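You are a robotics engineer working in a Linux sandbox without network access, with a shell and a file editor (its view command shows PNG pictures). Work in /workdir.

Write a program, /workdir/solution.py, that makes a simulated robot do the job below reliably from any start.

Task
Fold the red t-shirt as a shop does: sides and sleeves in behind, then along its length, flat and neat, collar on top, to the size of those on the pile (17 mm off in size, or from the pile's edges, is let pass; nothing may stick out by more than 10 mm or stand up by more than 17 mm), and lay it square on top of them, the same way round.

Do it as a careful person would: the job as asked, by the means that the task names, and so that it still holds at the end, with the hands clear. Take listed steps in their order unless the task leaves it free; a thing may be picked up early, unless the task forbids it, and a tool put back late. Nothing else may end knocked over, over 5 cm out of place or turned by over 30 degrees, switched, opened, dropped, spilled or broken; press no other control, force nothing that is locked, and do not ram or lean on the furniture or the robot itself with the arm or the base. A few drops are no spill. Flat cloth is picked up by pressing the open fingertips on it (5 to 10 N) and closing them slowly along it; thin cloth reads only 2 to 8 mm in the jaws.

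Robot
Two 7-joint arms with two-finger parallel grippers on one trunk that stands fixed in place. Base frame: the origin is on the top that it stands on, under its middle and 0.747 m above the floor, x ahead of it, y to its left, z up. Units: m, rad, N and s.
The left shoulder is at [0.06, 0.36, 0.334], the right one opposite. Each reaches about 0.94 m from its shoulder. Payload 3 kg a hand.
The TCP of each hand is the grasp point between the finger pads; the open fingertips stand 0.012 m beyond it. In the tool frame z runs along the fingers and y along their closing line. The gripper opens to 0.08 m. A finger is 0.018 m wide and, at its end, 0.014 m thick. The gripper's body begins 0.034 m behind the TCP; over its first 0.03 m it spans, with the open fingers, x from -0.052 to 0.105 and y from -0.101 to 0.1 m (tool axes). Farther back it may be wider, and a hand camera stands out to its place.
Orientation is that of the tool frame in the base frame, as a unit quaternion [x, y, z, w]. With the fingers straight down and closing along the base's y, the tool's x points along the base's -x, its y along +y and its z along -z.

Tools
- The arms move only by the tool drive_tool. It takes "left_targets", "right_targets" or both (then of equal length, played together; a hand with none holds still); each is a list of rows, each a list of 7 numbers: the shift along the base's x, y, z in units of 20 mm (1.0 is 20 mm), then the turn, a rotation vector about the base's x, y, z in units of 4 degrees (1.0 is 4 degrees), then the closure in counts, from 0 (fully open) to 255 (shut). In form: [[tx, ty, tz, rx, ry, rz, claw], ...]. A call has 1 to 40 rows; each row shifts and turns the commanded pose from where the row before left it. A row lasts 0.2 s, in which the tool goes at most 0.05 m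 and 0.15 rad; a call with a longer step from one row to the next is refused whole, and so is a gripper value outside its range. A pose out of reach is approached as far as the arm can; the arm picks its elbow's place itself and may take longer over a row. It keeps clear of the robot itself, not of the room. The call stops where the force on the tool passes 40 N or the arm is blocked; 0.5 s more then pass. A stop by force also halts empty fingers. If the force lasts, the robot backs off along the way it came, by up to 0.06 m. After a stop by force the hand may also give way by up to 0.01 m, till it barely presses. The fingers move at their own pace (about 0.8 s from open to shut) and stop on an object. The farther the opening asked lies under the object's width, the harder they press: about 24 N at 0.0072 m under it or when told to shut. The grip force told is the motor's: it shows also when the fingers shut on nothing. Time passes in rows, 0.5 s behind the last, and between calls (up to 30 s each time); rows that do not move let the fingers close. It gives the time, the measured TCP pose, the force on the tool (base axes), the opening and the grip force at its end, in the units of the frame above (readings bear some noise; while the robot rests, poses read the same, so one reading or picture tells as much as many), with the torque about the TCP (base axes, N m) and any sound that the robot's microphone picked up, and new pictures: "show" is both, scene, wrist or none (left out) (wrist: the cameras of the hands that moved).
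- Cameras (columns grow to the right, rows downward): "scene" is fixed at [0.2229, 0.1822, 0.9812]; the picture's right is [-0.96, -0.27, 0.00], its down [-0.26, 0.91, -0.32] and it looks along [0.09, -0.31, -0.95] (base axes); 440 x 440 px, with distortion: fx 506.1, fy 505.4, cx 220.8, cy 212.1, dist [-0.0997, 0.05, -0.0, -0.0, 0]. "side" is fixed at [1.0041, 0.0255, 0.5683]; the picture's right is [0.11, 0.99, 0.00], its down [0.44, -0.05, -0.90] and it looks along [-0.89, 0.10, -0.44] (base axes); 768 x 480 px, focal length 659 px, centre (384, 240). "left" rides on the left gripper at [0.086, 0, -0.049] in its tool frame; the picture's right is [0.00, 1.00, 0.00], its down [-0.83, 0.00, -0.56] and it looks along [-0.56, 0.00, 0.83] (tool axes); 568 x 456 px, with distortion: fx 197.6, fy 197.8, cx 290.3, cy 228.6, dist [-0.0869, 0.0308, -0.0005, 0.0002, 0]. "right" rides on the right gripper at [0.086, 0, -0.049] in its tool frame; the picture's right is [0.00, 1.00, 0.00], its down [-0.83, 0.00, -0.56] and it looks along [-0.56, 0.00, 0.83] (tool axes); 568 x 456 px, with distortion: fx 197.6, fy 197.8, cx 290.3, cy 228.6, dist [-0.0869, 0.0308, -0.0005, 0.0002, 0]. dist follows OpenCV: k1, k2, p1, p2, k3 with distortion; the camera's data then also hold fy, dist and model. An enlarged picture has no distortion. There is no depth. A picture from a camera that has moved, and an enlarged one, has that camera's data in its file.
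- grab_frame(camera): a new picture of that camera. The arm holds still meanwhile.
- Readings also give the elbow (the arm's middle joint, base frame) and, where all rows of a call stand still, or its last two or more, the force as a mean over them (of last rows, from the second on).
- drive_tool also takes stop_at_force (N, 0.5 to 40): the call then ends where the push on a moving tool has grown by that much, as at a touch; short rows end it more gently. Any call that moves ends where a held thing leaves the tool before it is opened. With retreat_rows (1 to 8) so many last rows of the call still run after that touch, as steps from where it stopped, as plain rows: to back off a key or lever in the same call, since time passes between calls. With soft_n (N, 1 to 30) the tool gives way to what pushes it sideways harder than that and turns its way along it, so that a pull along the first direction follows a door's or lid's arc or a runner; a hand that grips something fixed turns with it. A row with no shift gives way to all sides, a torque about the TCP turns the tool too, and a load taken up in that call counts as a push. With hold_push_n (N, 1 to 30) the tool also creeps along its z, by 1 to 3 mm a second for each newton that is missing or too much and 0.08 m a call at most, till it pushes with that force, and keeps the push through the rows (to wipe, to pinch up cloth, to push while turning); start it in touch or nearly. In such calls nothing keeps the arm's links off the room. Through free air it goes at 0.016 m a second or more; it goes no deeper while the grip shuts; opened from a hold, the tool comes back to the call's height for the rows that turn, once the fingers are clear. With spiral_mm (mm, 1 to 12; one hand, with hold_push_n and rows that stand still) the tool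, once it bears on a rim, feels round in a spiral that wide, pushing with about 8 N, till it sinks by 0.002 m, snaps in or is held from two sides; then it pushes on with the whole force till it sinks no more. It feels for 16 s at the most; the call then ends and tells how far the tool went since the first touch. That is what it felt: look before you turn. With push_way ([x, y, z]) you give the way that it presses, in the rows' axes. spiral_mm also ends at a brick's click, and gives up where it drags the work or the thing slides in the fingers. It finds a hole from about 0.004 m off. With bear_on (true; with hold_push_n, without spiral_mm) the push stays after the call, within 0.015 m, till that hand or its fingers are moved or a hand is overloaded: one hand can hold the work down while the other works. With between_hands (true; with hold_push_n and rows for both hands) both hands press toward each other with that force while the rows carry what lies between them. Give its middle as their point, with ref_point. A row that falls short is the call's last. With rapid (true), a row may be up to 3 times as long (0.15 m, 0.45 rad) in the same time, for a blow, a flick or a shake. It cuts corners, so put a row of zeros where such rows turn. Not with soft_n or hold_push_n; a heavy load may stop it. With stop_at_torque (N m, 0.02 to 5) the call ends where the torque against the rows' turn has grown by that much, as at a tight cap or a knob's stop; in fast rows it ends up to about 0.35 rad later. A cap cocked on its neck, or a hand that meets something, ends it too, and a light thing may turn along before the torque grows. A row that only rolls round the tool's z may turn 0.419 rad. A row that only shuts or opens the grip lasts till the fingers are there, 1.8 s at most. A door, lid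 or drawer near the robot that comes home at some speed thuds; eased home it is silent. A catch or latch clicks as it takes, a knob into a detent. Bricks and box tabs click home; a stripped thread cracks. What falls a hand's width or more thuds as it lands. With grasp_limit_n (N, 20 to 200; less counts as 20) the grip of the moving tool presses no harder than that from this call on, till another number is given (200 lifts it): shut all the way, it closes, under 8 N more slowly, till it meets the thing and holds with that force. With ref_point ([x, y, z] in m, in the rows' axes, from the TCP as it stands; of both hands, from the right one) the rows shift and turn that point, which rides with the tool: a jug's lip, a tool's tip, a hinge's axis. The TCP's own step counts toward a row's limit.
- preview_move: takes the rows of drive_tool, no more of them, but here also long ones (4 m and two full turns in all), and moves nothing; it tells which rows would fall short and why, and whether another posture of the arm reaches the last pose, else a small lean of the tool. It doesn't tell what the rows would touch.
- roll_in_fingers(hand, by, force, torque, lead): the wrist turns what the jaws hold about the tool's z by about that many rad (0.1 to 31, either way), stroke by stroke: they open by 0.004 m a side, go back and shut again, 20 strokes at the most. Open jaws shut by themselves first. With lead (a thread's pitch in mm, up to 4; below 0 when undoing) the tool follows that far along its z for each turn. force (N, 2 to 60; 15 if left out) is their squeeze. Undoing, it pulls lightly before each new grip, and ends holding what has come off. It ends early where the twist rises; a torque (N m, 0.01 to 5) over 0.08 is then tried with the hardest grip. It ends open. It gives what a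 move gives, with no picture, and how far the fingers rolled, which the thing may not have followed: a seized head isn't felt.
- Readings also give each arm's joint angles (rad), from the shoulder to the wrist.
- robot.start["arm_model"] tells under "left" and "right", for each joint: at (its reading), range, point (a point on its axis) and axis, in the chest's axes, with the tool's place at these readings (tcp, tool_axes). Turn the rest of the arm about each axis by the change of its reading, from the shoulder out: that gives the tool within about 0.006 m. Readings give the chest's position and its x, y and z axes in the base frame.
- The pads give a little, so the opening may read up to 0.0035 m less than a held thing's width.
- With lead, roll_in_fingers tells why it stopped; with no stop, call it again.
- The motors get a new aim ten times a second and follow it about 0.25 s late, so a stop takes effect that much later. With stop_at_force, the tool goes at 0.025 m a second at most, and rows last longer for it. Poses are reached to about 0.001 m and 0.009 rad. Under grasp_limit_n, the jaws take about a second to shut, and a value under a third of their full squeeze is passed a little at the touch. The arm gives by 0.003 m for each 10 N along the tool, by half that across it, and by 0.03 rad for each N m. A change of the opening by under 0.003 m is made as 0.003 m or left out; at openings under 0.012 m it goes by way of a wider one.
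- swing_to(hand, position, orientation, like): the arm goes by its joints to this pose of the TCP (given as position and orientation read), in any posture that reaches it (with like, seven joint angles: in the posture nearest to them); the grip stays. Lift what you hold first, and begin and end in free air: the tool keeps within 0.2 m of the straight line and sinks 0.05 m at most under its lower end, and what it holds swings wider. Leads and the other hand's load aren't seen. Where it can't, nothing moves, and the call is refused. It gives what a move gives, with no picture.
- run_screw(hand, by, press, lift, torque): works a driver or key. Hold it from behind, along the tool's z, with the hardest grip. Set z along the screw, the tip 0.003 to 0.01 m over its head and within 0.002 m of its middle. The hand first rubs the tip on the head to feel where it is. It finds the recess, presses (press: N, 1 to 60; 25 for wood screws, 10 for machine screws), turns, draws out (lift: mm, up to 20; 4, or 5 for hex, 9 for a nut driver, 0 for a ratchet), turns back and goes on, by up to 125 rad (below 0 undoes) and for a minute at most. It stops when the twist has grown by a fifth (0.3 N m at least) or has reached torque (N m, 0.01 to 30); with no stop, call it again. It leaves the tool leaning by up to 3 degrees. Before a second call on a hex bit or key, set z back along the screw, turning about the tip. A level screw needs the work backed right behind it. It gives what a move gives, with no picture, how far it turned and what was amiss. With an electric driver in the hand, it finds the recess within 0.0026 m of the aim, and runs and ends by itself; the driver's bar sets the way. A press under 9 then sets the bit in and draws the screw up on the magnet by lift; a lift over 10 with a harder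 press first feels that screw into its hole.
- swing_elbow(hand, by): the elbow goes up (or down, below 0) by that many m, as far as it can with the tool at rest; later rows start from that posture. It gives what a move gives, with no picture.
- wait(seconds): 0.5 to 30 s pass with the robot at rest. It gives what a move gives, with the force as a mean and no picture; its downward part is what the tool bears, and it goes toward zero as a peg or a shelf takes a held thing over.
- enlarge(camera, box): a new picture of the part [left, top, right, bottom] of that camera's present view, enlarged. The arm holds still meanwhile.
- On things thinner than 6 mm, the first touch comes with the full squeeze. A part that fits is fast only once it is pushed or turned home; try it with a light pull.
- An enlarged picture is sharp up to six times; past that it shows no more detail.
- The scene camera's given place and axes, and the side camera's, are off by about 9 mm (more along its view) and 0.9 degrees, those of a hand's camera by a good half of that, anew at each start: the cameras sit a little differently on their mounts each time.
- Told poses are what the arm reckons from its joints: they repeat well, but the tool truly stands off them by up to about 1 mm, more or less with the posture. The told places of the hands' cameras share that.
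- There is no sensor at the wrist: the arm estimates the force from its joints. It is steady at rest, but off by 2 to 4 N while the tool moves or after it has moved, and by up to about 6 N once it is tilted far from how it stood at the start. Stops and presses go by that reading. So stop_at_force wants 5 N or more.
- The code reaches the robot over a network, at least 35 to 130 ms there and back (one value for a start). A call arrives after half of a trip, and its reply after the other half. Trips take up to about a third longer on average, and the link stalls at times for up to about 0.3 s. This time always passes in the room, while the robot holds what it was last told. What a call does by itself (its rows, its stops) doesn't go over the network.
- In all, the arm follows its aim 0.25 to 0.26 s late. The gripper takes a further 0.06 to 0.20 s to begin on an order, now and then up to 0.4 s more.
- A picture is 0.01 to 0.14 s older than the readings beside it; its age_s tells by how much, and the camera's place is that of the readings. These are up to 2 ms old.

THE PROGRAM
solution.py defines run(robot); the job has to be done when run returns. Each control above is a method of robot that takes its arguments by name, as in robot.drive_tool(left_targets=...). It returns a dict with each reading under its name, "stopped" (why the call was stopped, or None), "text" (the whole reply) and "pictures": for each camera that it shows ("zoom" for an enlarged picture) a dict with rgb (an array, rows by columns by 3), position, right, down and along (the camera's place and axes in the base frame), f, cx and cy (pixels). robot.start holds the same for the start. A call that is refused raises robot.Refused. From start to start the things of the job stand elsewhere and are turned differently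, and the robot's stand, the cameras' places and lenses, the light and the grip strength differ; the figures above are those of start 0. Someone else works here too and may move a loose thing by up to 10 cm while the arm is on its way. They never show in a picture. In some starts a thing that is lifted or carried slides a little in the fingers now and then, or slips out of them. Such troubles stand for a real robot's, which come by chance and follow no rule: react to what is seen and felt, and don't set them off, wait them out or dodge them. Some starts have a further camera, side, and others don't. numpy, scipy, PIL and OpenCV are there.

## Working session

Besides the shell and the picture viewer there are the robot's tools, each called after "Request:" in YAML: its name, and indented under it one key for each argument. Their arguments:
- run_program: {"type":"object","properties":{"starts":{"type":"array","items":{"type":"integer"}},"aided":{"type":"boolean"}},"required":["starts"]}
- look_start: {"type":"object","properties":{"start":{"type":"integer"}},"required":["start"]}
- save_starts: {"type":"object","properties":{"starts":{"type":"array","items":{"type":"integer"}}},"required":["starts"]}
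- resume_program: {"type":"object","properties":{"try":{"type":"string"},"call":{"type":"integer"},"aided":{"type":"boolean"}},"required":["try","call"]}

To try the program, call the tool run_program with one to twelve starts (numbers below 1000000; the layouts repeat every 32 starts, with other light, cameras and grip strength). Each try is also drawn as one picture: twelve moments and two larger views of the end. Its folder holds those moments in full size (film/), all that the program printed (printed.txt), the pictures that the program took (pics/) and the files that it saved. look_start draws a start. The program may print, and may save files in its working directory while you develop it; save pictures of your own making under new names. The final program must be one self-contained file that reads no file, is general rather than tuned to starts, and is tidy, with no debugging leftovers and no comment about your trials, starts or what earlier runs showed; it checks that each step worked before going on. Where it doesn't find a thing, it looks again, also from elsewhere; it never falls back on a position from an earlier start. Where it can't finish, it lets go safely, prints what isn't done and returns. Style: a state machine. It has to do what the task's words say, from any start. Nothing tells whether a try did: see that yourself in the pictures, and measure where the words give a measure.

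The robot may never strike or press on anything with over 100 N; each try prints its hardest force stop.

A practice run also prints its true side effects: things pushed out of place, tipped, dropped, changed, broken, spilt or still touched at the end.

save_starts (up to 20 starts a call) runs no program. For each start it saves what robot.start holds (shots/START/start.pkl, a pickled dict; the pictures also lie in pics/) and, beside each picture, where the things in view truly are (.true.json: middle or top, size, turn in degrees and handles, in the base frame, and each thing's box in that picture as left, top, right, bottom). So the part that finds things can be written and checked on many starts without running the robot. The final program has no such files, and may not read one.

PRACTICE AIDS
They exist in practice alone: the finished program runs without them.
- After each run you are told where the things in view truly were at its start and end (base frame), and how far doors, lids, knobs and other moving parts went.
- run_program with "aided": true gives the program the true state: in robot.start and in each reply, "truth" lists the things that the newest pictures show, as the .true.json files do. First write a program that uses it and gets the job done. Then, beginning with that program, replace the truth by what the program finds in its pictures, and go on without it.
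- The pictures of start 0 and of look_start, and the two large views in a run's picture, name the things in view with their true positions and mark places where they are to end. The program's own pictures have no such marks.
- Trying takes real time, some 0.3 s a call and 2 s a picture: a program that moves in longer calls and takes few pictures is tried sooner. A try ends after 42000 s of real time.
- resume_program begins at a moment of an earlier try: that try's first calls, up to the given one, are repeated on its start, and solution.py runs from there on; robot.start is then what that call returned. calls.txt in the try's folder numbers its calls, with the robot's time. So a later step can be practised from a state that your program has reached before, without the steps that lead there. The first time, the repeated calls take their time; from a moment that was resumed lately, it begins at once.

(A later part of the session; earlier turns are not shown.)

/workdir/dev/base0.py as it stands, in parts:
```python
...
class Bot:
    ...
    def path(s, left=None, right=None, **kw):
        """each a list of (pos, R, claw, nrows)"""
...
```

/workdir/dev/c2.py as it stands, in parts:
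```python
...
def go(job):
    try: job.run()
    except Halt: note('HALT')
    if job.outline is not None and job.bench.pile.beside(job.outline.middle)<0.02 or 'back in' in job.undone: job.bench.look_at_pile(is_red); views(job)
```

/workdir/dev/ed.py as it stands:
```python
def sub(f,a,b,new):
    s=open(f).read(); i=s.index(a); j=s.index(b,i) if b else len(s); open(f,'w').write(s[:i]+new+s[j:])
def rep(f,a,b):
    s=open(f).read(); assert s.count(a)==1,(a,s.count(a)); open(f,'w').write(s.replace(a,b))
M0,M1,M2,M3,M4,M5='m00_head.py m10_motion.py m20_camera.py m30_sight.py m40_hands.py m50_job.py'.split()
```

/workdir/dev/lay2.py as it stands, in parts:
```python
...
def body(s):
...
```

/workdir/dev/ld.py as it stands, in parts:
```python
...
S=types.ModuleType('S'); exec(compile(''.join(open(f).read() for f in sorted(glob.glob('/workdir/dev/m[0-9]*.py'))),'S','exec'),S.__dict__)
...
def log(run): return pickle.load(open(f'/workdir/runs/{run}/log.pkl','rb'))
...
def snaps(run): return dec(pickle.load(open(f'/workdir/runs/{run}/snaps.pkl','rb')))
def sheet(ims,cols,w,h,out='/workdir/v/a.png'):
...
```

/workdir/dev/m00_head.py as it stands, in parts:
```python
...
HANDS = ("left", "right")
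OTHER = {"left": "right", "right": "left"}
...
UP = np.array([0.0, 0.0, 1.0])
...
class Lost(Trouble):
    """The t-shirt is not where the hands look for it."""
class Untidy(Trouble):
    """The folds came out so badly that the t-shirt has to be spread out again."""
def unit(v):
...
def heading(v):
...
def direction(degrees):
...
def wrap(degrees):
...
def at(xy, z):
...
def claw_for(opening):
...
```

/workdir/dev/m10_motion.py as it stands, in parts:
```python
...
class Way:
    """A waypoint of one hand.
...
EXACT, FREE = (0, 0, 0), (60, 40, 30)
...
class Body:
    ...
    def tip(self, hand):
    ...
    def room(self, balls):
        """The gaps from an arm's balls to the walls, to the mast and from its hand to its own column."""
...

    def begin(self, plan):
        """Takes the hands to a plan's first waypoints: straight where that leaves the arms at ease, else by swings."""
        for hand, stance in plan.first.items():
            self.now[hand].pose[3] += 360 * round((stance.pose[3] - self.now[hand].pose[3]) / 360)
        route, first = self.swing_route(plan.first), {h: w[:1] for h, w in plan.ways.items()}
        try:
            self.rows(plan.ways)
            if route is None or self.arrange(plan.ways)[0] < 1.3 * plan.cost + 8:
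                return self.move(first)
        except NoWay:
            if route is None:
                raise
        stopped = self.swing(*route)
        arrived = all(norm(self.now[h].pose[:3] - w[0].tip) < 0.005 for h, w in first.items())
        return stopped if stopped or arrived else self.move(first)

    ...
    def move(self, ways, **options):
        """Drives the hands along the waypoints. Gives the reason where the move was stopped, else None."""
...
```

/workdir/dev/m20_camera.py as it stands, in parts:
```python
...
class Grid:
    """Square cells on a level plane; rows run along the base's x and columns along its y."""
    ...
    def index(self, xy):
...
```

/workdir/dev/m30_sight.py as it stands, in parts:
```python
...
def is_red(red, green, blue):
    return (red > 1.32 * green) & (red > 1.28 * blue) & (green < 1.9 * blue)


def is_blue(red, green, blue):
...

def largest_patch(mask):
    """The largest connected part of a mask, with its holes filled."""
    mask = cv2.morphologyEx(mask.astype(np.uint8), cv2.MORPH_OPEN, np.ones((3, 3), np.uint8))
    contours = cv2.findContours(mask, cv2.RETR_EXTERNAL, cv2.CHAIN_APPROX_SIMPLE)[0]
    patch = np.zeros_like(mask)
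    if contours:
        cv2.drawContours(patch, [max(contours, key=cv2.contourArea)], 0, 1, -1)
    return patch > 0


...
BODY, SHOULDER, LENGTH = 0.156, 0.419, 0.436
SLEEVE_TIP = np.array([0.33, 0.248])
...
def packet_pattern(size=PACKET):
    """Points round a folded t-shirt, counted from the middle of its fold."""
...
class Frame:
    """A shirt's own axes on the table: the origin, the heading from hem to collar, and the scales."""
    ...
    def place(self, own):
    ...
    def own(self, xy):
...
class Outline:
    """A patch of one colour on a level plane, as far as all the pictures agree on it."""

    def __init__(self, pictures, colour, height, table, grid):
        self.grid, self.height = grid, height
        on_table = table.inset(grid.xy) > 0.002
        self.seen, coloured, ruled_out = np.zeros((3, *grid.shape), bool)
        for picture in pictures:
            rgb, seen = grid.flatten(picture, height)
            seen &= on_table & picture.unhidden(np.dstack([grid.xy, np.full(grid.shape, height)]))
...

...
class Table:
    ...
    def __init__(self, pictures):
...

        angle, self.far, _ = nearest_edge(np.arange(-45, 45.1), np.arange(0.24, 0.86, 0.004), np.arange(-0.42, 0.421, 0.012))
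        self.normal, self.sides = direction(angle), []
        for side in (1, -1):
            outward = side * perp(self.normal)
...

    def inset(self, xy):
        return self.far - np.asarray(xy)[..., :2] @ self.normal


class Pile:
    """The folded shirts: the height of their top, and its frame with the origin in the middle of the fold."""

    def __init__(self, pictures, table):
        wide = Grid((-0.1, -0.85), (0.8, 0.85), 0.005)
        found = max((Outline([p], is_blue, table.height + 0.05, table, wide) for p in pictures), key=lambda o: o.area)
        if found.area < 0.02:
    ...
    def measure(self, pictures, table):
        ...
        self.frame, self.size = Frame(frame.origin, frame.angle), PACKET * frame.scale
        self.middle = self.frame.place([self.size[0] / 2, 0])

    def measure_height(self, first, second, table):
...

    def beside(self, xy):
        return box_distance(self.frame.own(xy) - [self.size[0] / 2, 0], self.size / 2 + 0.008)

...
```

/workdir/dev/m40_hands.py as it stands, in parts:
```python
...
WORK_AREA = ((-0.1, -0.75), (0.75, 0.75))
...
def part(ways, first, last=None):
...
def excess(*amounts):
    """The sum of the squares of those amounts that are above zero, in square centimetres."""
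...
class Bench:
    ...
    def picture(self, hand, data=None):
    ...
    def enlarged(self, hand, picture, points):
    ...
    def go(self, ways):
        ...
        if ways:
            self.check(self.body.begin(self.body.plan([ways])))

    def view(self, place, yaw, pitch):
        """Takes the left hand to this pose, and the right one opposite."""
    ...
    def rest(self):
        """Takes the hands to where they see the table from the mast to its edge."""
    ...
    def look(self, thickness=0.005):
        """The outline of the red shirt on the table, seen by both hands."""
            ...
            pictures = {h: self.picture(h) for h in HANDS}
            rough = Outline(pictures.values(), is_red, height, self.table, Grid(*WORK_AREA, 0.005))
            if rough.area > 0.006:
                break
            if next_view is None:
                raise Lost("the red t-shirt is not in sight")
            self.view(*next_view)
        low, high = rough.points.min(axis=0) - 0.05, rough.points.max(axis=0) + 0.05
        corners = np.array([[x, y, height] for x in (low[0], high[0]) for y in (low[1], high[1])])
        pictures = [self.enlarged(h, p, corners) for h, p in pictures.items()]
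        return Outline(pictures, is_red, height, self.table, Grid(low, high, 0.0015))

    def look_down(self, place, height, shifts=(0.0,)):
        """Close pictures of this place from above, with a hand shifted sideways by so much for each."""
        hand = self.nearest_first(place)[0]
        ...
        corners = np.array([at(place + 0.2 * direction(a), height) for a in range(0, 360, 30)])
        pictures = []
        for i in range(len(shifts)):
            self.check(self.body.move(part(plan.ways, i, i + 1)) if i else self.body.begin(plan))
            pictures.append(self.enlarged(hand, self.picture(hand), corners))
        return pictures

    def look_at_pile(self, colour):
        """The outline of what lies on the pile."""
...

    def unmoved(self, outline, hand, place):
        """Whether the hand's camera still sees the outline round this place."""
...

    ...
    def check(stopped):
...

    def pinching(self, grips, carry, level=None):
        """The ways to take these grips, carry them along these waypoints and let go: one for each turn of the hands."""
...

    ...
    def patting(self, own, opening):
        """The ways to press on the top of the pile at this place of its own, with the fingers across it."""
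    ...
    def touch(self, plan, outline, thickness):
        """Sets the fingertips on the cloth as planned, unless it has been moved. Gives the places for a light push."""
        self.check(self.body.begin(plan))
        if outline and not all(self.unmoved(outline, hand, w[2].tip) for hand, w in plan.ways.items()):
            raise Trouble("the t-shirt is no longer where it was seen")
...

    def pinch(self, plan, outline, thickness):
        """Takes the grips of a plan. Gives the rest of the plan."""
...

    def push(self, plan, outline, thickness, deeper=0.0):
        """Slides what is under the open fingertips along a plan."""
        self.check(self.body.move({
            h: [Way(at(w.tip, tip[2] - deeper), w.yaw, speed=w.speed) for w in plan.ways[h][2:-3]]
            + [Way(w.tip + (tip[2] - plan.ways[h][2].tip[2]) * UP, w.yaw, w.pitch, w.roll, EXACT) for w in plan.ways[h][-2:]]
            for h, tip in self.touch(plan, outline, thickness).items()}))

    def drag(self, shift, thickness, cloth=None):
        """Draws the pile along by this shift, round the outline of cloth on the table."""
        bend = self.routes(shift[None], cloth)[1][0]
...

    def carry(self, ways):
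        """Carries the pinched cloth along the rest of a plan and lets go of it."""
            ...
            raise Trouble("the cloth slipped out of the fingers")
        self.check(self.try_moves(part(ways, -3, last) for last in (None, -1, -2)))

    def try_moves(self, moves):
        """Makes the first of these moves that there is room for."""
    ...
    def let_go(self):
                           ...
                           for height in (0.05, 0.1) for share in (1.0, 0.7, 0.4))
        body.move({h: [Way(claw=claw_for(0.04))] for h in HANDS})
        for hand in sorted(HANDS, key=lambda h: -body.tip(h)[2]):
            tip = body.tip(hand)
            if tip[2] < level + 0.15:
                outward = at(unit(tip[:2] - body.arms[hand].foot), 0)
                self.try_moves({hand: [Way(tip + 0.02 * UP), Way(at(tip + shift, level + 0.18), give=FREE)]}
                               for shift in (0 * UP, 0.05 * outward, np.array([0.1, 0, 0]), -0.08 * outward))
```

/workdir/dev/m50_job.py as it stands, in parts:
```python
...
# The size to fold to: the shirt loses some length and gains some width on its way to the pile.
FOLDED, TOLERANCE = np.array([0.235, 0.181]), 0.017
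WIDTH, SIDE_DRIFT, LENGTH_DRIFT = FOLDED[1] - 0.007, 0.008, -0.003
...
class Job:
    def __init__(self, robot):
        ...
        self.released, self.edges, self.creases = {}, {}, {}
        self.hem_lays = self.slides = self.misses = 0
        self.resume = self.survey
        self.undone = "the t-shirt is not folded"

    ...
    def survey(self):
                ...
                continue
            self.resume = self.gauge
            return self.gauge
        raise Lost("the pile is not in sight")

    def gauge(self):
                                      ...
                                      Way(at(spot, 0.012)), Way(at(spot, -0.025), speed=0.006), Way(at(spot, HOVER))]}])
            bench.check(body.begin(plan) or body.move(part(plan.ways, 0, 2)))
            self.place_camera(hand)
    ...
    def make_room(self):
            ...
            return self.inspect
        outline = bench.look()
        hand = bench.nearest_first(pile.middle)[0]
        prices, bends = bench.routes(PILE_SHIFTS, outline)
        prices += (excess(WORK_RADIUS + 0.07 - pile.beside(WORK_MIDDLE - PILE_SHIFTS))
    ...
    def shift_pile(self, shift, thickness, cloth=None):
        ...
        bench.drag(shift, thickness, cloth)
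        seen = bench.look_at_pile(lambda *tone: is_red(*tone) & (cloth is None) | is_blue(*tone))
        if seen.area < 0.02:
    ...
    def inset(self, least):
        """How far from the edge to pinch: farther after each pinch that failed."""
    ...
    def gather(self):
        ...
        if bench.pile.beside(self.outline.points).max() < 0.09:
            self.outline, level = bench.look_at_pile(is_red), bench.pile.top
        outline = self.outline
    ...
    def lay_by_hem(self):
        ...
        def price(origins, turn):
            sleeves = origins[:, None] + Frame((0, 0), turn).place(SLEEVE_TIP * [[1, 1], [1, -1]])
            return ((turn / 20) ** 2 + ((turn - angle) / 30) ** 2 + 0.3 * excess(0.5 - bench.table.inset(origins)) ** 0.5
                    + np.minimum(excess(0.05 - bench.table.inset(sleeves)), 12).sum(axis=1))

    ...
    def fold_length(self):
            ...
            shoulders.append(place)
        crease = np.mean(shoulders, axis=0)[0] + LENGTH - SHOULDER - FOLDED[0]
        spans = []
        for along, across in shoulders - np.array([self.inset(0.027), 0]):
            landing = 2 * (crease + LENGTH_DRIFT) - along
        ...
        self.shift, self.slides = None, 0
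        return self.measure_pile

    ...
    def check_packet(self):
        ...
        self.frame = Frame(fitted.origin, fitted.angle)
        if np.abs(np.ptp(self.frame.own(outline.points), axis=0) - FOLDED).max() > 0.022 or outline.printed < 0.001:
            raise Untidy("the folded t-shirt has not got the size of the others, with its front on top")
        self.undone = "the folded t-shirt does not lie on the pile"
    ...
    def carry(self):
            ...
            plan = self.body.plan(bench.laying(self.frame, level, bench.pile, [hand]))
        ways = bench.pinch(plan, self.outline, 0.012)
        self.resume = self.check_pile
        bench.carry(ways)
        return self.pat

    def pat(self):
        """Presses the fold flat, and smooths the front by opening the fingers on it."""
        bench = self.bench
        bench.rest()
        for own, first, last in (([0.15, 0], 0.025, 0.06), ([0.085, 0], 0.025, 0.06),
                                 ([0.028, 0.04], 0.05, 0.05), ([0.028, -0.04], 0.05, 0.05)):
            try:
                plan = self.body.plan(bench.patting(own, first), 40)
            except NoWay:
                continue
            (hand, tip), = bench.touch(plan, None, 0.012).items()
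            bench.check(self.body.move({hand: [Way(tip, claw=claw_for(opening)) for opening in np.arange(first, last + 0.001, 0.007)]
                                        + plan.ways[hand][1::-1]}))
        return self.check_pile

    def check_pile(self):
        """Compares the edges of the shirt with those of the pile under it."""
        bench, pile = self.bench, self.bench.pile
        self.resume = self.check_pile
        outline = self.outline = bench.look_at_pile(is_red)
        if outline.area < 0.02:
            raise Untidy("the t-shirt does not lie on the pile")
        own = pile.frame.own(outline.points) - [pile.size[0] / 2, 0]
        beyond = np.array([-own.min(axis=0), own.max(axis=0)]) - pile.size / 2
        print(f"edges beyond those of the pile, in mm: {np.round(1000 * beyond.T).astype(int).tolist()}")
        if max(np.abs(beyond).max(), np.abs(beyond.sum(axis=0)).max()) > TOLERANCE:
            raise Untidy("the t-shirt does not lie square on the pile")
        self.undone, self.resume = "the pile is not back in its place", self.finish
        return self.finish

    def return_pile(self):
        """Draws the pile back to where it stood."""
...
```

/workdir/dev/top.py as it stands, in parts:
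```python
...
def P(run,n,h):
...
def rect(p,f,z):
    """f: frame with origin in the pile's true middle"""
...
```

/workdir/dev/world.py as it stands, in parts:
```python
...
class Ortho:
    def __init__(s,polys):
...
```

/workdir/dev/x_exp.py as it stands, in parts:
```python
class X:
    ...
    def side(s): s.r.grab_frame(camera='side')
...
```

```bash
cd /workdir/dev; ls ../runs/061_start101/pics | head -5; ls ../runs/061_start98/pics | head -5; for r in 101 98 103 112; do echo == $r; sed -n '/ spread /,/fold_side/p' ../runs/061_start$r/notes.txt | grep -v press | cut -c1-230; done
```

```text
000_left.json
000_left.png
000_right.json
000_right.png
000_scene.json
000_left.json
000_left.png
000_right.json
000_right.png
000_scene.json
== 101
#98 (m94) spread t 121.4 w 488 open 0.35 top 0.039
   plan 0 cost 5.7 l [0.307, 0.123][-5, 10]->[0.598, 0.203, 0.016][8, -2, -3] r [0.526, -0.253][39, 6]->[0.56, -0.235, 0.016][9, -5, -1]
   shut 0.002 0.004
#109 (m109) inspect t 146.6 w 741 open 0.68 top 0.031
#114 (m110) spread t 148.9 w 745 open 0.68 top 0.031
   plan 0 cost 9.8 l [0.316, 0.118][35, 2]->[0.598, 0.209, 0.016][15, -3, -3] r [0.579, -0.243][5, -17]->[0.559, -0.241, 0.016][0, -4, 3]
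   shut 0.003 0.004
#127 (m127) inspect t 172.5 w 905 open 0.69 top 0.029
#132 (m128) lay_by_hem t 174.7 w 909 open 0.69 top 0.029
   plan 0 cost 1.5 l [0.326, 0.166][-63, 12]->[0.273, 0.533, 0.008][-62, 3, 23] r [0.295, -0.124][51, 14]->[0.247, 0.24, 0.008][50, 2, -3]
   shut 0.003 0.004
#142 (m142) inspect t 199.2 w 1075 open 0.78 top 0.031
#147 (m143) lay_by_hem t 203.1 w 1080 open 0.78 top 0.031
   plan 0 cost 22.9 l [0.271, 0.535][61, 18]->[0.273, 0.536, 0.008][62, 33, -15] r [0.245, 0.239][41, -1]->[0.247, 0.238, 0.008][36, 0, -3]
   shut 0.004 0.004
#156 (m156) inspect t 228.0 w 1232 open 0.81 top 0.038
#161 (m157) lay_by_hem t 231.8 w 1237 open 0.81 top 0.038
   plan 0 cost 24.4 l [0.268, 0.531][61, 19]->[0.273, 0.534, 0.008][62, 33, -15] r [0.239, 0.24][29, -2]->[0.247, 0.24, 0.008][25, 0, -3]
   shut 0.004 0.004
#171 (m171) inspect t 257.4 w 1406 open 0.81 top 0.03
#176 (m172) draw_out t 260.5 w 1411 open 0.81 top 0.03
   plan 0 cost 1.3 r [0.521, 0.156][111, 1]->[0.528, -0.251, 0.016][13, 3, 2]
   shut 0.005
#187 (m187) inspect t 289.4 w 1594 open 0.51 top 0.03
#192 (m188) spread t 292.1 w 1598 open 0.51 top 0.03
   plan 0 cost 1.9 l [0.367, 0.184][20, 5]->[0.599, 0.216, 0.016][13, -2, -3] r [0.543, -0.243][-2, 1]->[0.558, -0.249, 0.016][-1, -4, 0]
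   shut 0.004 0.004
#204 (m204) inspect t 313.1 w 1773 open 0.54 top 0.032
HALT
END t 313.1 w 1773
== 98
#53 (m49) spread t 62.6 w 201 open 0.44 top 0.043
   plan 0 cost 4.1 l [0.28, 0.141][-19, 17]->[0.381, 0.203, 0.015][5, 11, -12] r [0.339, -0.269][2, 20]->[0.343, -0.236, 0.015][-35, 18, 7]
   shut 0.003 0.003
#66 (m66) inspect t 85.8 w 343 open 0.54 top 0.036
#71 (m67) lay_by_hem t 87.6 w 348 open 0.54 top 0.036
   plan 0 cost 23.3 l [0.249, 0.148][-48, 20]->[0.108, 0.133, 0.007][-28, 40, 6] r [0.21, -0.127][24, 27]->[0.036, -0.138, 0.007][-26, 27, 19]
   shut 0.002 0.004
#80 (m80) inspect t 106.0 w 466 open 0.73 top 0.033
#85 (m81) lay_by_hem t 108.8 w 471 open 0.73 top 0.033
#85 (m81) draw_out t 108.8 w 498 open 0.73 top 0.033
#86 (m86) gather t 138.5 w 521 open 0.73 top 0.033
   plan 0 cost 0.2 r [0.208, -0.074][63, 14]->[0.288, 0.013, 0.035][63, 1, 0]
   shut 0.004
#106 (m106) inspect t 172.3 w 663 open 0.56 top 0.058
#111 (m107) spread t 175.0 w 668 open 0.56 top 0.058
   plan 10 cost 31.4 l [0.389, 0.18][-174, -9]->[0.448, 0.157, 0.015][-163, -6, 6] r [0.222, -0.199][22, 30]->[0.334, -0.268, 0.015][-3, 19, 22]
   shut 0.004 0.003
#124 (m124) inspect t 204.1 w 867 open 0.7 top 0.027
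#129 (m125) lay_by_hem t 209.0 w 882 open 0.7 top 0.027
   plan 4 cost 10.5 l [0.229, 0.154][-63, 21]->[0.135, 0.146, 0.007][-84, 28, -6] r [0.134, -0.12][25, 31]->[0.135, -0.146, 0.007][18, 38, -11]
   shut 0.002 0.004
#138 (m138) inspect t 234.7 w 1063 open 0.8 top 0.019
#144 (m140) fold_side t 238.4 w 1070 open 0.8 top 0.019
== 103
#76 (m72) spread t 103.3 w 473 open 0.39 top 0.036
   plan 0 cost 2.8 l [0.345, 0.122][-22, 10]->[0.572, 0.235, 0.016][-14, 2, -2] r [0.366, -0.306][-7, 22]->[0.61, -0.203, 0.016][-6, 1, 0]
   shut 0.003 0.005
#88 (m88) inspect t 129.2 w 740 open 0.54 top 0.038
#93 (m89) spread t 131.4 w 749 open 0.54 top 0.039
   plan 0 cost 11.8 l [0.337, 0.088][-122, 1]->[0.572, 0.235, 0.016][-127, 1, 0] r [0.639, -0.205][29, 0]->[0.61, -0.203, 0.016][29, 0, 0]
   shut 0.003 0.004
#105 (m105) inspect t 154.3 w 936 open 0.67 top 0.033
#110 (m106) lay_by_hem t 158.2 w 945 open 0.67 top 0.033
   plan 0 cost 1.2 l [0.329, 0.125][-42, 10]->[0.235, 0.129, 0.008][-41, 19, 1] r [0.378, -0.151][70, 6]->[0.26, -0.152, 0.008][64, 18, -7]
   shut 0.002 0.003
#121 (m121) inspect t 178.8 w 1067 open 0.96 top 0.012
#126 (m122) fold_side t 182.1 w 1072 open 0.96 top 0.012
== 112
#55 (m51) spread t 69.7 w 236 open 0.45 top 0.043
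   plan 0 cost 2.1 l [0.4, 0.138][10, 4]->[0.422, 0.22, 0.012][14, 10, -6] r [0.363, -0.286][6, 17]->[0.422, -0.22, 0.012][5, 12, 2]
   shut 0.004 0.004
#68 (m68) inspect t 103.2 w 523 open 0.44 top 0.032
#73 (m69) spread t 104.8 w 527 open 0.44 top 0.032
   plan 0 cost 12.7 l [0.294, 0.199][-15, 18]->[0.422, 0.22, 0.012][32, 4, -10] r [0.427, -0.205][11, 7]->[0.422, -0.22, 0.012][7, 11, 3]
   shut 0.004 0.004
#86 (m86) inspect t 132.8 w 761 open 0.68 top 0.024
#91 (m87) lay_by_hem t 134.5 w 765 open 0.68 top 0.024
   plan 0 cost 5.4 l [0.2, 0.159][-39, 28]->[0.122, 0.141, 0.004][-62, 29, 16] r [0.207, -0.123][37, 19]->[0.098, -0.143, 0.004][20, 40, -1]
   shut 0.002 0.003
#100 (m100) inspect t 152.7 w 908 open 0.92 top 0.019
#105 (m101) fold_side t 155.4 w 912 open 0.92 top 0.019
```

```bash
cd /workdir/dev; cat > pc.py <<'E'
"""pc.py run...: true packet corners in the frame used for the carry, and in the pile's frame afterwards"""
from ld import *
mm=lambda x:np.round(1000*np.array(x)).astype(int).tolist()
for run in [os.path.basename(d) for a in sys.argv[1:] for d in sorted(glob.glob(f'../runs/{a}*'))]:
    if not os.path.exists(f'../runs/{run}/snaps.pkl'): continue
    L=log(run); sn=snaps(run); marks=[l.split() for l in open(f'../runs/{run}/notes.txt') if l[0]=='#']; marks=[(int(m[0][1:]),int(m[1][2:-1]),m[2]) for m in marks]
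    def T(n,c='red'): return [t for e in L[:n] for t in e.get('truth') or [] if c in t['name']][-1]
    def show(tag,f,t):
        q=f.own(np.array(t['corners'])); q=q[np.argsort((q[:,0]>.1)*2+(q[:,1]>0))]; a=q[2:].mean(0)-q[:2].mean(0)
        print('  ',tag,mm(q),'centre',mm(f.own(t['centre'])),'neck',mm(f.own(t['neck'])),'hem',mm(f.own(np.array(t['own_corners'][:2]))),'axis',round(S.heading(a),1),'fold',round(S.heading(q[1]-q[0])-90,1))
    for i,(n,m,name) in enumerate(marks[:-1]):
        if name=='carry' and marks[i+1][2]=='pat':
            B=T(n,'blue'); p=sn[m]['bench']['pile']; print(run,'pile off',mm(p.frame.own(B['centre'])-[p.size[0]/2,0]),round(S.wrap(B['yaw']+90-p.frame.angle),1),'top',mm(p.top-B['foot_top_z'][1]))
            show('table',sn[marks[i+1][1]]['job']['frame'],T(n)); show('laid ',p.frame,T(marks[i+1][0])); show('patted',p.frame,T(marks[i+2][0])); print('   pile then',mm(p.frame.own(T(marks[i+3][0],'blue')['centre'])-[p.size[0]/2,0]))
E
python3 pc.py 060 061
```

```text
060_start68 pile off [1, 0] -0.6 top 4
   table [[5, -83], [2, 78], [207, -81], [216, 77]] centre [101, -3] neck [207, 2] hem [[181, 24], [188, -15]] axis 0.1 fold 0.9
   laid  [[15, -80], [12, 80], [209, -78], [196, 93]] centre [96, -4] neck [200, 8] hem [[175, 21], [169, -26]] axis 2.4 fold 1.2
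   patted [[5, -88], [1, 70], [212, -86], [198, 86]] centre [94, -13] neck [205, 0] hem [[176, 13], [169, -35]] axis 2.4 fold 1.4
   pile then [0, -5]
061_start103 pile off [0, 0] -1.1 top 1
   table [[4, -93], [4, 92], [226, -87], [230, 86]] centre [108, -4] neck [235, 3] hem [[163, 22], [171, -37]] axis -0.0 fold 0.1
   laid  [[24, -102], [4, 88], [227, -87], [220, 101]] centre [109, 0] neck [229, 8] hem [[163, 27], [171, -32]] axis 3.9 fold 6.1
   patted [[12, -94], [1, 90], [227, -86], [227, 98]] centre [109, 0] neck [230, 10] hem [[164, 28], [172, -32]] axis 2.0 fold 3.6
   pile then [0, 0]
061_start112 pile off [-1, 1] -0.4 top 3
   table [[7, -87], [6, 91], [205, -82], [215, 84]] centre [104, 4] neck [215, 7] hem [[180, 15], [188, -30]] axis -0.3 fold 0.4
   laid  [[22, -86], [29, 90], [206, -83], [210, 95]] centre [105, 7] neck [202, 11] hem [[171, 9], [185, -10]] axis 1.3 fold -2.2
   patted [[10, -79], [20, 92], [210, -73], [210, 104]] centre [104, 13] neck [203, 21] hem [[168, 16], [185, -3]] axis 2.7 fold -3.4
   pile then [-1, 5]
```

```bash
cd /workdir/dev; cat > /tmp/w/a.py <<'E'
import sys; sys.path.insert(0,'/workdir/dev')
from top import *
mm=lambda x:np.round(1000*np.array(x)).astype(int).tolist()
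ims=[]
for run in ('060_start68','061_start103','061_start112','061_start98'):
    L=log(run); marks=[l.split() for l in open(f'../runs/{run}/notes.txt') if l[0]=='#']; marks=[(int(m[0][1:]),int(m[1][2:-1]),m[2]) for m in marks]
    i=[m[2] for m in marks].index('measure_pile'); n=marks[i+1][0]; e=L[n-1]; p,b=P(run,n,e['kw']['camera']); B=[t for e in L[:n] for t in e.get('truth') or [] if 'blue' in t['name']][-1]
    im,txt=rect(p,S.Frame(B['centre'][:2],B['yaw']+90),B['foot_top_z'][1]-0.012); print(txt); ims.append((im,txt))
sheet(ims,4,375,400)
E
python3 /tmp/w/a.py
```

```text
size [221, 184] fold -2 collar -6
right -3 left -2
size [223, 185] fold -2 collar -4
right -3 left -2
size [221, 183] fold -4 collar -4
right -3 left -3
size [221, 183] fold -3 collar -5
right -3 left -2
```

View /workdir/v/a.png

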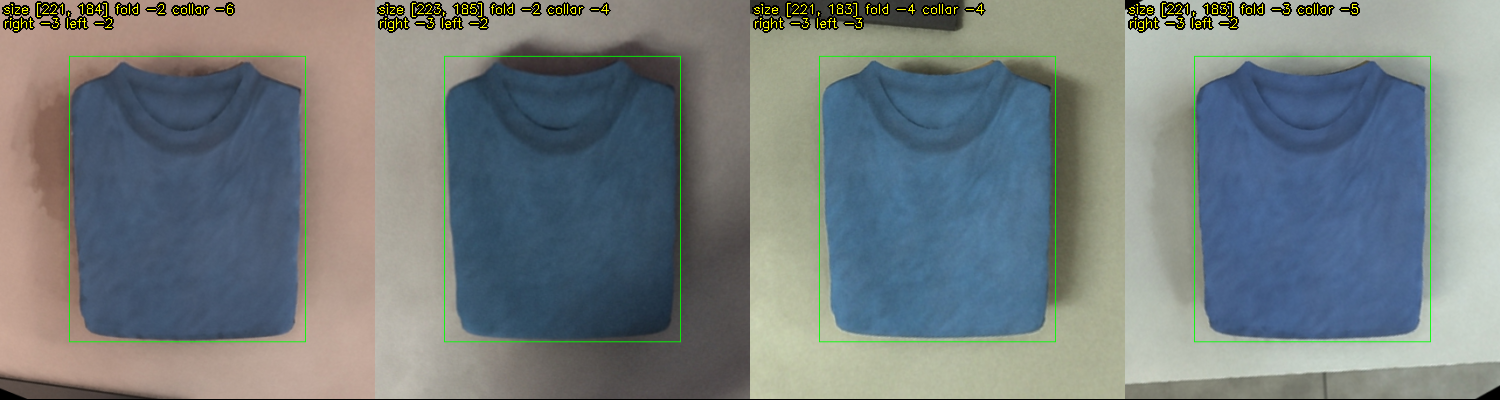

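```bash
cd /workdir/dev; python3 - <<'E'
from ed import *
rep(M3,"(green < 1.9 * blue)","(green * green < 1.3 * red * blue)")
rep(M3,'''    def __init__(self, pictures, colour, height, table, grid):
        self.grid, self.height = grid, height
        on_table = table.inset(grid.xy) > 0.002
''','''    def __init__(self, pictures, colour, height, table, grid):
        self.grid, self.height = grid, height
        on_table = table.covers(grid.xy)
''')
rep(M3,'''        self.normal, self.sides = direction(angle), []
''','''        self.normal, self.sides, self.leeway = direction(angle), [], math.inf
''')
rep(M3,'''        return self.far - np.asarray(xy)[..., :2] @ self.normal
''','''        return self.far - np.asarray(xy)[..., :2] @ self.normal

    def settle_sides(self, places):
        """Moves the sides out as far as these places, which are known to be on the top, and disregards all beyond."""
        self.sides, self.leeway = [(outward, max(far, (places @ outward).max())) for outward, far in self.sides], 0.05

    def covers(self, xy):
        return np.all([self.inset(xy) > 0.002] + [xy @ outward < far + self.leeway for outward, far in self.sides], axis=0)
''')
rep(M3,'''        self.middle = self.frame.place([self.size[0] / 2, 0])
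''','''        self.middle, self.extent = self.frame.place([self.size[0] / 2, 0]), np.ptp(self.frame.own(outline.points), axis=0)
''')
rep(M3,'''    def beside(self, xy):
''','''    def overhang(self, xy):
        """How far these places reach beyond the fold and the right side, and beyond the collar and the left side."""
        own = self.frame.own(xy) - [self.size[0] / 2, 0]
        return np.array([-own.min(axis=0), own.max(axis=0)]) - self.extent / 2

    def beside(self, xy):
''')
rep(M5,'''            self.resume = self.gauge
''','''            bench.table.settle_sides(bench.pile.frame.place(packet_pattern()))
            self.resume = self.gauge
''')
sub(M4,'''            rough = Outline(''','''    def look_down(''','''            rough = Outline(pictures.values(), is_red, height, self.table, Grid(*WORK_AREA, 0.005))
            if rough.area > 0.006:
                low, high = rough.points.min(axis=0) - 0.05, rough.points.max(axis=0) + 0.05
                corners = np.array([[x, y, height] for x in (low[0], high[0]) for y in (low[1], high[1])])
                outline = Outline([self.enlarged(h, p, corners) for h, p in pictures.items()],
                                  is_red, height, self.table, Grid(low, high, 0.0015))
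                if outline.area > 0.006:
                    return outline
            if next_view:
                self.view(*next_view)
        raise Lost("the red t-shirt is not in sight")

''')
sub(M4,'''    def look_at_pile(''','''    def unmoved(''','''    def look_at_pile(self, *colours):
        """The outline of what lies on the pile, for each of these colours."""
        middle, top = self.pile.middle, self.pile.top
        pictures, grid = self.look_down(middle, top), Grid(middle - 0.2, middle + 0.2, 0.0015)
        return [Outline(pictures, colour, top + 0.011, self.table, grid) for colour in colours]

''')
rep(M5,"seen = bench.look_at_pile(lambda *tone: is_red(*tone) & (cloth is None) | is_blue(*tone))","seen, = bench.look_at_pile(is_blue if cloth else is_red_or_blue)")
rep(M5,"self.outline, level = bench.look_at_pile(is_red), bench.pile.top","self.outline, level = *bench.look_at_pile(is_red), bench.pile.top")
rep(M3,'''def largest_patch(''','''def is_red_or_blue(*tone):
    return is_red(*tone) | is_blue(*tone)


def largest_patch(''')
sub(M4,'''    def push(self''','''    def drag(''','''    def push(self, plan, outline, thickness, deeper=0.0):
        """Slides what is under the open fingertips along a plan."""
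        tips = self.touch(plan, outline, thickness)
        ways = {h: [Way(w.tip + (tip[2] - deeper - plan.ways[h][2].tip[2]) * UP, w.yaw, w.pitch, w.roll, EXACT, speed=w.speed)
                    for w in plan.ways[h][2:]] for h, tip in tips.items()}
        self.check(self.body.move(part(ways, 0, -3)))
        self.leave(ways)

''')
rep(M4,'''        self.check(self.try_moves(part(ways, -3, last) for last in (None, -1, -2)))
''','''        self.leave(ways)

    def leave(self, ways):
        """Makes the last steps of a plan, which open the hands and lift them, as far as there is room."""
        self.check(self.try_moves(part(ways, -3, last) for last in (None, -1, -2)))
''')
rep(M5,'''            return ((turn / 20) ** 2 + ((turn - angle) / 30) ** 2 + 0.3 * excess(0.5 - bench.table.inset(origins)) ** 0.5
''','''            aside = (origins - frame.place([SLEEVE_TIP[0], 0])) @ direction(turn + 90)
            return ((turn / 20) ** 2 + ((turn - angle) / 15) ** 2 + (aside / 0.03) ** 2
                    + 0.3 * excess(0.5 - bench.table.inset(origins)) ** 0.5
''')
rep(M5,'''        crease = np.mean(shoulders, axis=0)[0] + LENGTH - SHOULDER - FOLDED[0]
        spans = []
''','''        crease, spans = LENGTH - FOLDED[0], []
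''')
rep(M5,'''        if np.abs(np.ptp(self.frame.own(outline.points), axis=0) - FOLDED).max() > 0.022 or outline.printed < 0.001:
''','''        longer, wider = np.ptp(self.frame.own(outline.points), axis=0) - FOLDED
        # A collar that stands up makes the shirt look short, and falls flat when it is carried.
        if not -0.055 < longer < 0.02 or abs(wider) > 0.022 or outline.printed < 0.001:
''')
sub(M5,'''        ways = bench.pinch(plan, self.outline, 0.012)''','''    def return_pile''','''        ways = bench.pinch(plan, self.outline, 0.012)
        self.resume, self.ridged = self.check_pile, len(ways) == 1
        bench.carry(ways)
        return self.pat

    def pat(self):
        """Presses the fold flat. A ridge along the front is smoothed first, by opening the fingers on it."""
        bench = self.bench
        bench.rest()
        strokes = [([0.15, 0], 0.025, 0.06), ([0.085, 0], 0.025, 0.06)] if self.ridged else [([0.1, 0], 0.05, 0.05)]
        for own, first, last in strokes + [([0.028, 0.04], 0.05, 0.05), ([0.028, -0.04], 0.05, 0.05)]:
            try:
                plan = self.body.plan(bench.patting(own, first), 40)
            except NoWay:
                continue
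            (hand, tip), = bench.touch(plan, None, 0.012).items()
            bench.check(self.body.move({hand: [Way(tip, claw=claw_for(opening)) for opening in np.arange(first, last + 0.001, 0.007)]
                                        + plan.ways[hand][1::-1]}))
        return self.check_pile

    def check_pile(self):
        """Compares the edges of the shirt with those of the pile under it."""
        pile = self.bench.pile
        self.resume = self.check_pile
        shirt, both = self.bench.look_at_pile(is_red, is_red_or_blue)
        if not shirt.area or pile.beside(shirt.points).min() > 0:
            return self.check_packet
        self.outline, beyond = shirt, pile.overhang(shirt.points)
        print(f"edges beyond those of the pile, in mm: {np.round(1000 * beyond.T).astype(int).tolist()}")
        uncovered = pile.overhang(both.points) - beyond
        if beyond.max() > STICKING_OUT or max(-beyond.min(), uncovered.max(), np.abs(beyond.sum(axis=0)).max()) > TOLERANCE:
            raise Untidy("the t-shirt does not lie square on the pile")
        self.undone, self.resume = "the pile is not back in its place", self.finish
        return self.finish

''')
rep(M5,"FOLDED, TOLERANCE = np.array([0.235, 0.181]), 0.017","FOLDED, TOLERANCE, STICKING_OUT = np.array([0.235, 0.181]), 0.017, 0.012")
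rep(M5,'''        self.hem_lays = self.slides = self.misses = 0
''','''        self.hem_lays = self.slides = self.misses = 0
        self.ridged = False
''')
E
sed -i 's/job.bench.look_at_pile(is_red); views/job.bench.look_at_pile(is_red); views/' c2.py; cat world.py | head -120
```

```text
"""offline stand-in with scripted cloth: python3 world.py layouts..."""
from ld import *
import fake,time,traceback,math
S.print=lambda *a:None
T0=pickle.load(open('/workdir/dev/truth0.pkl','rb'))
HEAP=np.array([[0.088,-0.086],[0.1,-0.09],[0.105,0.01],[0.085,0.07],[0.005,0.112],[-0.07,0.08],[-0.11,0.02],[-0.1,-0.07],[0.02,-0.09]])
class Ortho:
    def __init__(s,polys):
        s.rgb=np.full((900,1000,3),190,np.uint8); s.size=np.array([1000,900]); s.position=np.array([.3,0,5.])
        for p,c in polys: cv2.fillPoly(s.rgb,[np.int32(s.project(p)*8)],c,cv2.LINE_AA,3)
    def project(s,p): return (np.asarray(p)[...,1::-1]+[1.0,0.5])/0.002
    def unhidden(s,p): return np.ones(p.shape[:-1],bool)
def job(s):
    r=fake.Fake(S,s); j=S.Job(r)
    P=pickle.load(open(glob.glob(f'/workdir/runs/0*_start{s}/survey.pkl')[0],'rb'))['pictures']
    j.bench.picture=lambda h,data=None:S.Picture(P[h]); j.survey(); j.body.table=j.bench.table.height; j.bench.rest(); return j
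def rigid(a,b,p):
    t=S.heading(b[1]-b[0])-S.heading(a[1]-a[0]); return S.Frame(b.mean(0),t).place(p-a.mean(0))
def explain(body,P):
    st={**body.now,**P.first}; paths={h:np.array([[*w.tip,w.yaw,w.pitch,w.roll] for w in v])[None] for h,v in P.ways.items()}; J,left=body.margins(paths,st,8)
    for i in range(len(next(iter(P.ways.values())))):
        print('  ',*[f"{h[0]} {np.round(p[0,i,:3],2).tolist()}{np.round(p[0,i,3:]).astype(int).tolist()}" for h,p in paths.items()],*[f"{h[0]}.{k}{v[0,i].argmin()}={v[0,i].min():.3f}" for (h,k),v in left.items() if v[0,i].min()<dict(reach=.18,aim=-.02,room=.035,floor=.014)[k]])
def play(s,verbose=False):
    j=job(s); b=j.bench; t=T0[s]['red t-shirt']; c=np.array(t['centre'][:2]); out=[]; shots=[]
    W=dict(poly=S.Frame(c,S.heading(np.array(t['own_corners'][3][:2])-c)+44).place(HEAP),state=None)
    if s==4: b.pile.frame=S.Frame(b.pile.frame.place([.22,0]),b.pile.frame.angle-180)
    pl=lambda:b.pile.frame.place(S.packet_pattern()-[(.22-b.pile.size[0])/2,0]); pile=pl()
    b.picture=lambda h,data=None:Ortho([(pl(),(60,100,150)),(W['poly'],(150,60,50))]+[(W['poly'].mean(0)+0.025*np.array([[1,1],[1,-1],[-1,-1],[-1,1]]),(200,200,200))]*W.get('print',0)); b.enlarged=lambda h,p,_:p
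    b.pile.measure_height=lambda *a:None
    def after(ways):
        st=W['state']; a=np.array([w[2].tip[:2] for w in W['plan'].ways.values()]); e=np.array([w[-3].tip[:2] for w in ways.values()]); w=next(iter(ways.values()))
        if st=='gather': W['poly']=W['poly']+e[0]-a[0]
        elif st in('draw_out','turn_round'): W['poly']=S.Frame(e[0],S.heading(e[0]-w[-6].tip[:2])).place([[0.012,0],[-0.2,0.08],[-0.42,0.11],[-0.43,0.02],[-0.45,0.02],[-0.475,-0.06],[-0.35,-0.1]])
        elif st=='spread':
            f=S.Frame(e.mean(0),S.heading(e[0]-e[1])-90); p=S.pattern(); p[:,0]=np.minimum(p[:,0],0.34); o=np.mean([v[1].tip[:2] for v in ways.values()],0); W['poly']=S.Frame(o,f.angle).place(p+[0.04,0])
        elif st=='lay_by_hem': W['poly']=S.Frame(e.mean(0),S.heading(e[0]-e[1])-90).place(S.pattern()-[0.01,0])
        elif st in('fold_side','fold_length'):
            n=S.unit((a-e).sum(0)); p=W['poly']+0.011*n; cut=((a+e)/2@n).mean()+0.003; W['poly']=p-np.maximum(p@n-cut,0)[:,None]*n
            if st=='fold_length':
                W['print']=1
                f=S.Frame(W['poly'].mean(0),S.heading(-n)); o=f.own(W['poly']); W['poly']=f.place(S.pattern(-.0905,.0905,S.LENGTH-.235)-[S.LENGTH-.235-o[:,0].min(),-(o[:,1].min()+o[:,1].max())/2])
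        elif st=='slide': W['poly']=rigid(a,e,W['poly']) if len(a)==2 else W['poly']+e[0]-a[0]
        elif st=='carry': W['poly']=pl()
        elif st=='return_pile': W['poly']=W['poly']+e[0]-a[0]
        shots.append((W['poly'].copy(),a,e,st))
    for name in('carry','push'):
        if hasattr(b,name): setattr(b,name,(lambda f:lambda ways,*k:(f(ways,*k),after(ways if isinstance(ways,dict) else ways.ways))[0])(getattr(b,name)))
    press0=b.press
    def press(ways,t): j.bench.robot.floor=next(iter(ways.values())).tip[2]; r=press0(ways,t); j.bench.robot.floor=-0.006; return r
    b.press=press
    plan0=j.body.plan
    def plan(o,*k):
        t=time.process_time()
        try: P=plan0(o,*k)
        except S.NoWay as e: W['state']!='measure_pile' and out.append(f'[{str(e)[11:]}]' if verbose else 'x'); raise
        if len(next(iter(P.ways.values())))>3: W['plan']=P; W['state'] not in('measure_pile','pat') and out.append(f'{P.cost:.0f}'+(f'/{time.process_time()-t:.0f}s' if time.process_time()-t>2 else ''))
        if os.environ.get('D')==W['state'] and len(next(iter(P.ways.values())))>3: explain(j.body,P)
        return P
    j.body.plan=plan; state=j.make_room
    try:
        for _ in range(44):
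            if not state: break
            W['state']=state.__name__
            if not state.__name__.startswith(('inspect','check','make_room','measure','finish')): out.append(state.__name__)
            if state.__name__=='fetch_pile': out.append(str(j.shift.tolist()))
            m=b.pile.middle; state=state()
            if W['state']=='make_room' and j.home is not None: out.append(f'room{np.round(b.pile.middle,2).tolist()}')
    except S.Trouble as e: out.append(f'!!! {e} '+' '.join(f.name for f in traceback.extract_tb(e.__traceback__)[2:]))
    print(s,*out,flush=True)
    im=Ortho([(np.array([b.table.normal*(b.table.far+d)+S.perp(b.table.normal)*w for d,w in((0,1),(0,-1),(1,-1),(1,1))]),(90,90,90)),(pile,(60,100,150))]+[(np.array([[x,y*k] for x,y in((-.1,.26),(.16,.26),(.16,.46),(-.1,.46))]),(30,30,30)) for k in(1,-1)]+[(np.array([0.06*S.direction(a) for a in range(0,360,30)]),(30,30,30))])
    for i,(p,a,e,st) in enumerate(shots): cv2.polylines(im.rgb,[np.int32(im.project(p))],1,{'g':(0,0,0),'d':(255,255,0),'s':(0,160,0),'l':(255,0,0),'f':(0,0,255)}.get(st[0] if st!='slide' else 'x',(255,0,255)),2)
    cv2.imwrite(f'/tmp/w/lay{s}.png',im.rgb[200:620,150:850][::-1,::-1,::-1])
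if __name__=='__main__':
    for s in map(int,sys.argv[1:]): play(s,os.environ.get('V'))
```

```bash
cd /workdir/dev; python3 - <<'E'
from ed import *
rep(M5,'''        outline = bench.look()
        hand = bench''','''        outline = bench.look()
        outline = outline if pile.beside(outline.middle) > 0.03 else None
        hand = bench''')
E
(V=1 timeout 500 python3 world.py 13 15 17 > /tmp/w/o1 2>&1 &) ; V=1 timeout 500 python3 world.py 16 31 5 14; sleep 20; cat /tmp/w/o1 | cut -c1-900
```

```text
16 draw_out 1 spread 4 lay_by_hem 4 fold_side 15 15 fold_side 17 17 fold_length 30 19 slide 3 3 fold_length 19 19 45/2s carry 45/2s pat
31 draw_out 1 spread 10 lay_by_hem 5 fold_side 18 18 fold_side 16 16 fold_length 32 10 slide 3 3 fold_length 10 10 29/2s carry 29/2s pat
5 2 room[0.38, -0.43] draw_out gather 0 draw_out 1 spread 12/4s lay_by_hem 1 fold_side 1 1 fold_side 1 1 fold_length [reach for the left arm near [ 0.28 -0.06  0.11]] 16 slide 1 1 fold_length 18 18 119/7s 13 slide 17 17 13 carry 13 pat return_pile 2
14 draw_out 2 spread 17 lay_by_hem 35/8s fold_side 5 5 fold_side 11 slide 28/3s 28/3s fold_side 12 12 fold_length 74 35 36 27 54/5s 22 slide 0 0 fold_length 22 22 237/6s 21 slide 3 3 21 carry 21 pat
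13 draw_out 1 spread 4 lay_by_hem 5 fold_side 16 16 fold_side 21 21 fold_length 24 slide 2 2 fold_length 23 23 [reach for the left arm near [0.2  0.51 0.28]] 56/2s 35 slide 8 8 36/2s carry 36/2s pat
15 draw_out 2 spread 27/13s lay_by_hem 14 fold_side 23 23 fold_side 29 27 19 slide [reach for the right arm near [ 0.16 -0.12  0.08]] 15 15 !!! not enough reach for the left arm near [0.24 0.15 0.06] look rest view go begin rows
```

```bash
cd /workdir/dev; python3 - <<'E'
from ed import *
rep(M4,"            self.check(self.body.begin(self.body.plan([ways])))","            self.begin(self.body.plan([ways]))")
rep(M4,'''        pictures = []
        for i in range(len(shifts)):
            self.check(self.body.move(part(plan.ways, i, i + 1)) if i else self.body.begin(plan))
''','''        self.begin(plan)
        pictures = [self.enlarged(hand, self.picture(hand), corners)]
        for way in plan.ways[hand][1:]:
            self.check(self.body.move({hand: [way]}))
''')
rep(M4,'''        self.check(self.body.begin(plan))
        if outline''','''        self.begin(plan)
        if outline''')
rep(M4,'''    def pinching(self''','''    def begin(self, plan):
        """Takes the hands to the start of a plan, by way of free air where they are hemmed in."""
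        try:
            self.check(self.body.begin(plan))
        except NoWay:
            self.lift()
            self.check(self.body.begin(plan))

    def pinching(self''')
sub(M4,'''        body.move({h: [Way(claw=claw_for(0.04))] for h in HANDS})''',None,'''        body.move({h: [Way(claw=claw_for(0.04))] for h in HANDS})
        self.lift()

    def lift(self):
        """Raises the hands that are low, and takes them apart."""
        body, height = self.body, self.body.table + 0.2
        for hand in sorted(HANDS, key=lambda h: -body.tip(h)[2]):
            tip = body.tip(hand)
            if tip[2] < height - 0.03:
                outward, apart = unit(tip[:2] - body.arms[hand].foot), unit((tip - body.tip(OTHER[hand]))[:2])
                self.try_moves({hand: [Way(tip + at(shift, 0.1) / 4), Way(at(tip[:2] + shift, height), give=give)]}
                               for shift in (0.04 * apart, 0.06 * outward, 0.1 * direction(0), -0.08 * outward)
                               for give in (FREE, None))
''')
rep(M5,"            bench.check(body.begin(plan) or body.move(part(plan.ways, 0, 2)))","            bench.begin(plan)\n            bench.check(body.move(part(plan.ways, 0, 2)))")
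E
sed -i 's/for _ in range(44)/for _ in range(int(os.environ.get("N",44)))/' world.py
(N=8 V=1 timeout 300 python3 world.py 17 > /tmp/w/o1 2>&1 &) ; V=1 timeout 500 python3 world.py 15; sleep 5; cat /tmp/w/o1 | cut -c1-900; python3 -c "
from ld import *
sheet([(cv2.imread(f'/tmp/w/lay{s}.png')[:,:,::-1],str(s)) for s in (17,14,15,11)],2,700,420)"
```

```text
15 draw_out 2 spread 27/10s lay_by_hem 14 fold_side 23 23 fold_side 29 27 19 slide [reach for the right arm near [ 0.16 -0.12  0.08]] 15 15 !!! not enough reach for the left arm near [0.24 0.15 0.05] look rest view go begin begin rows
```

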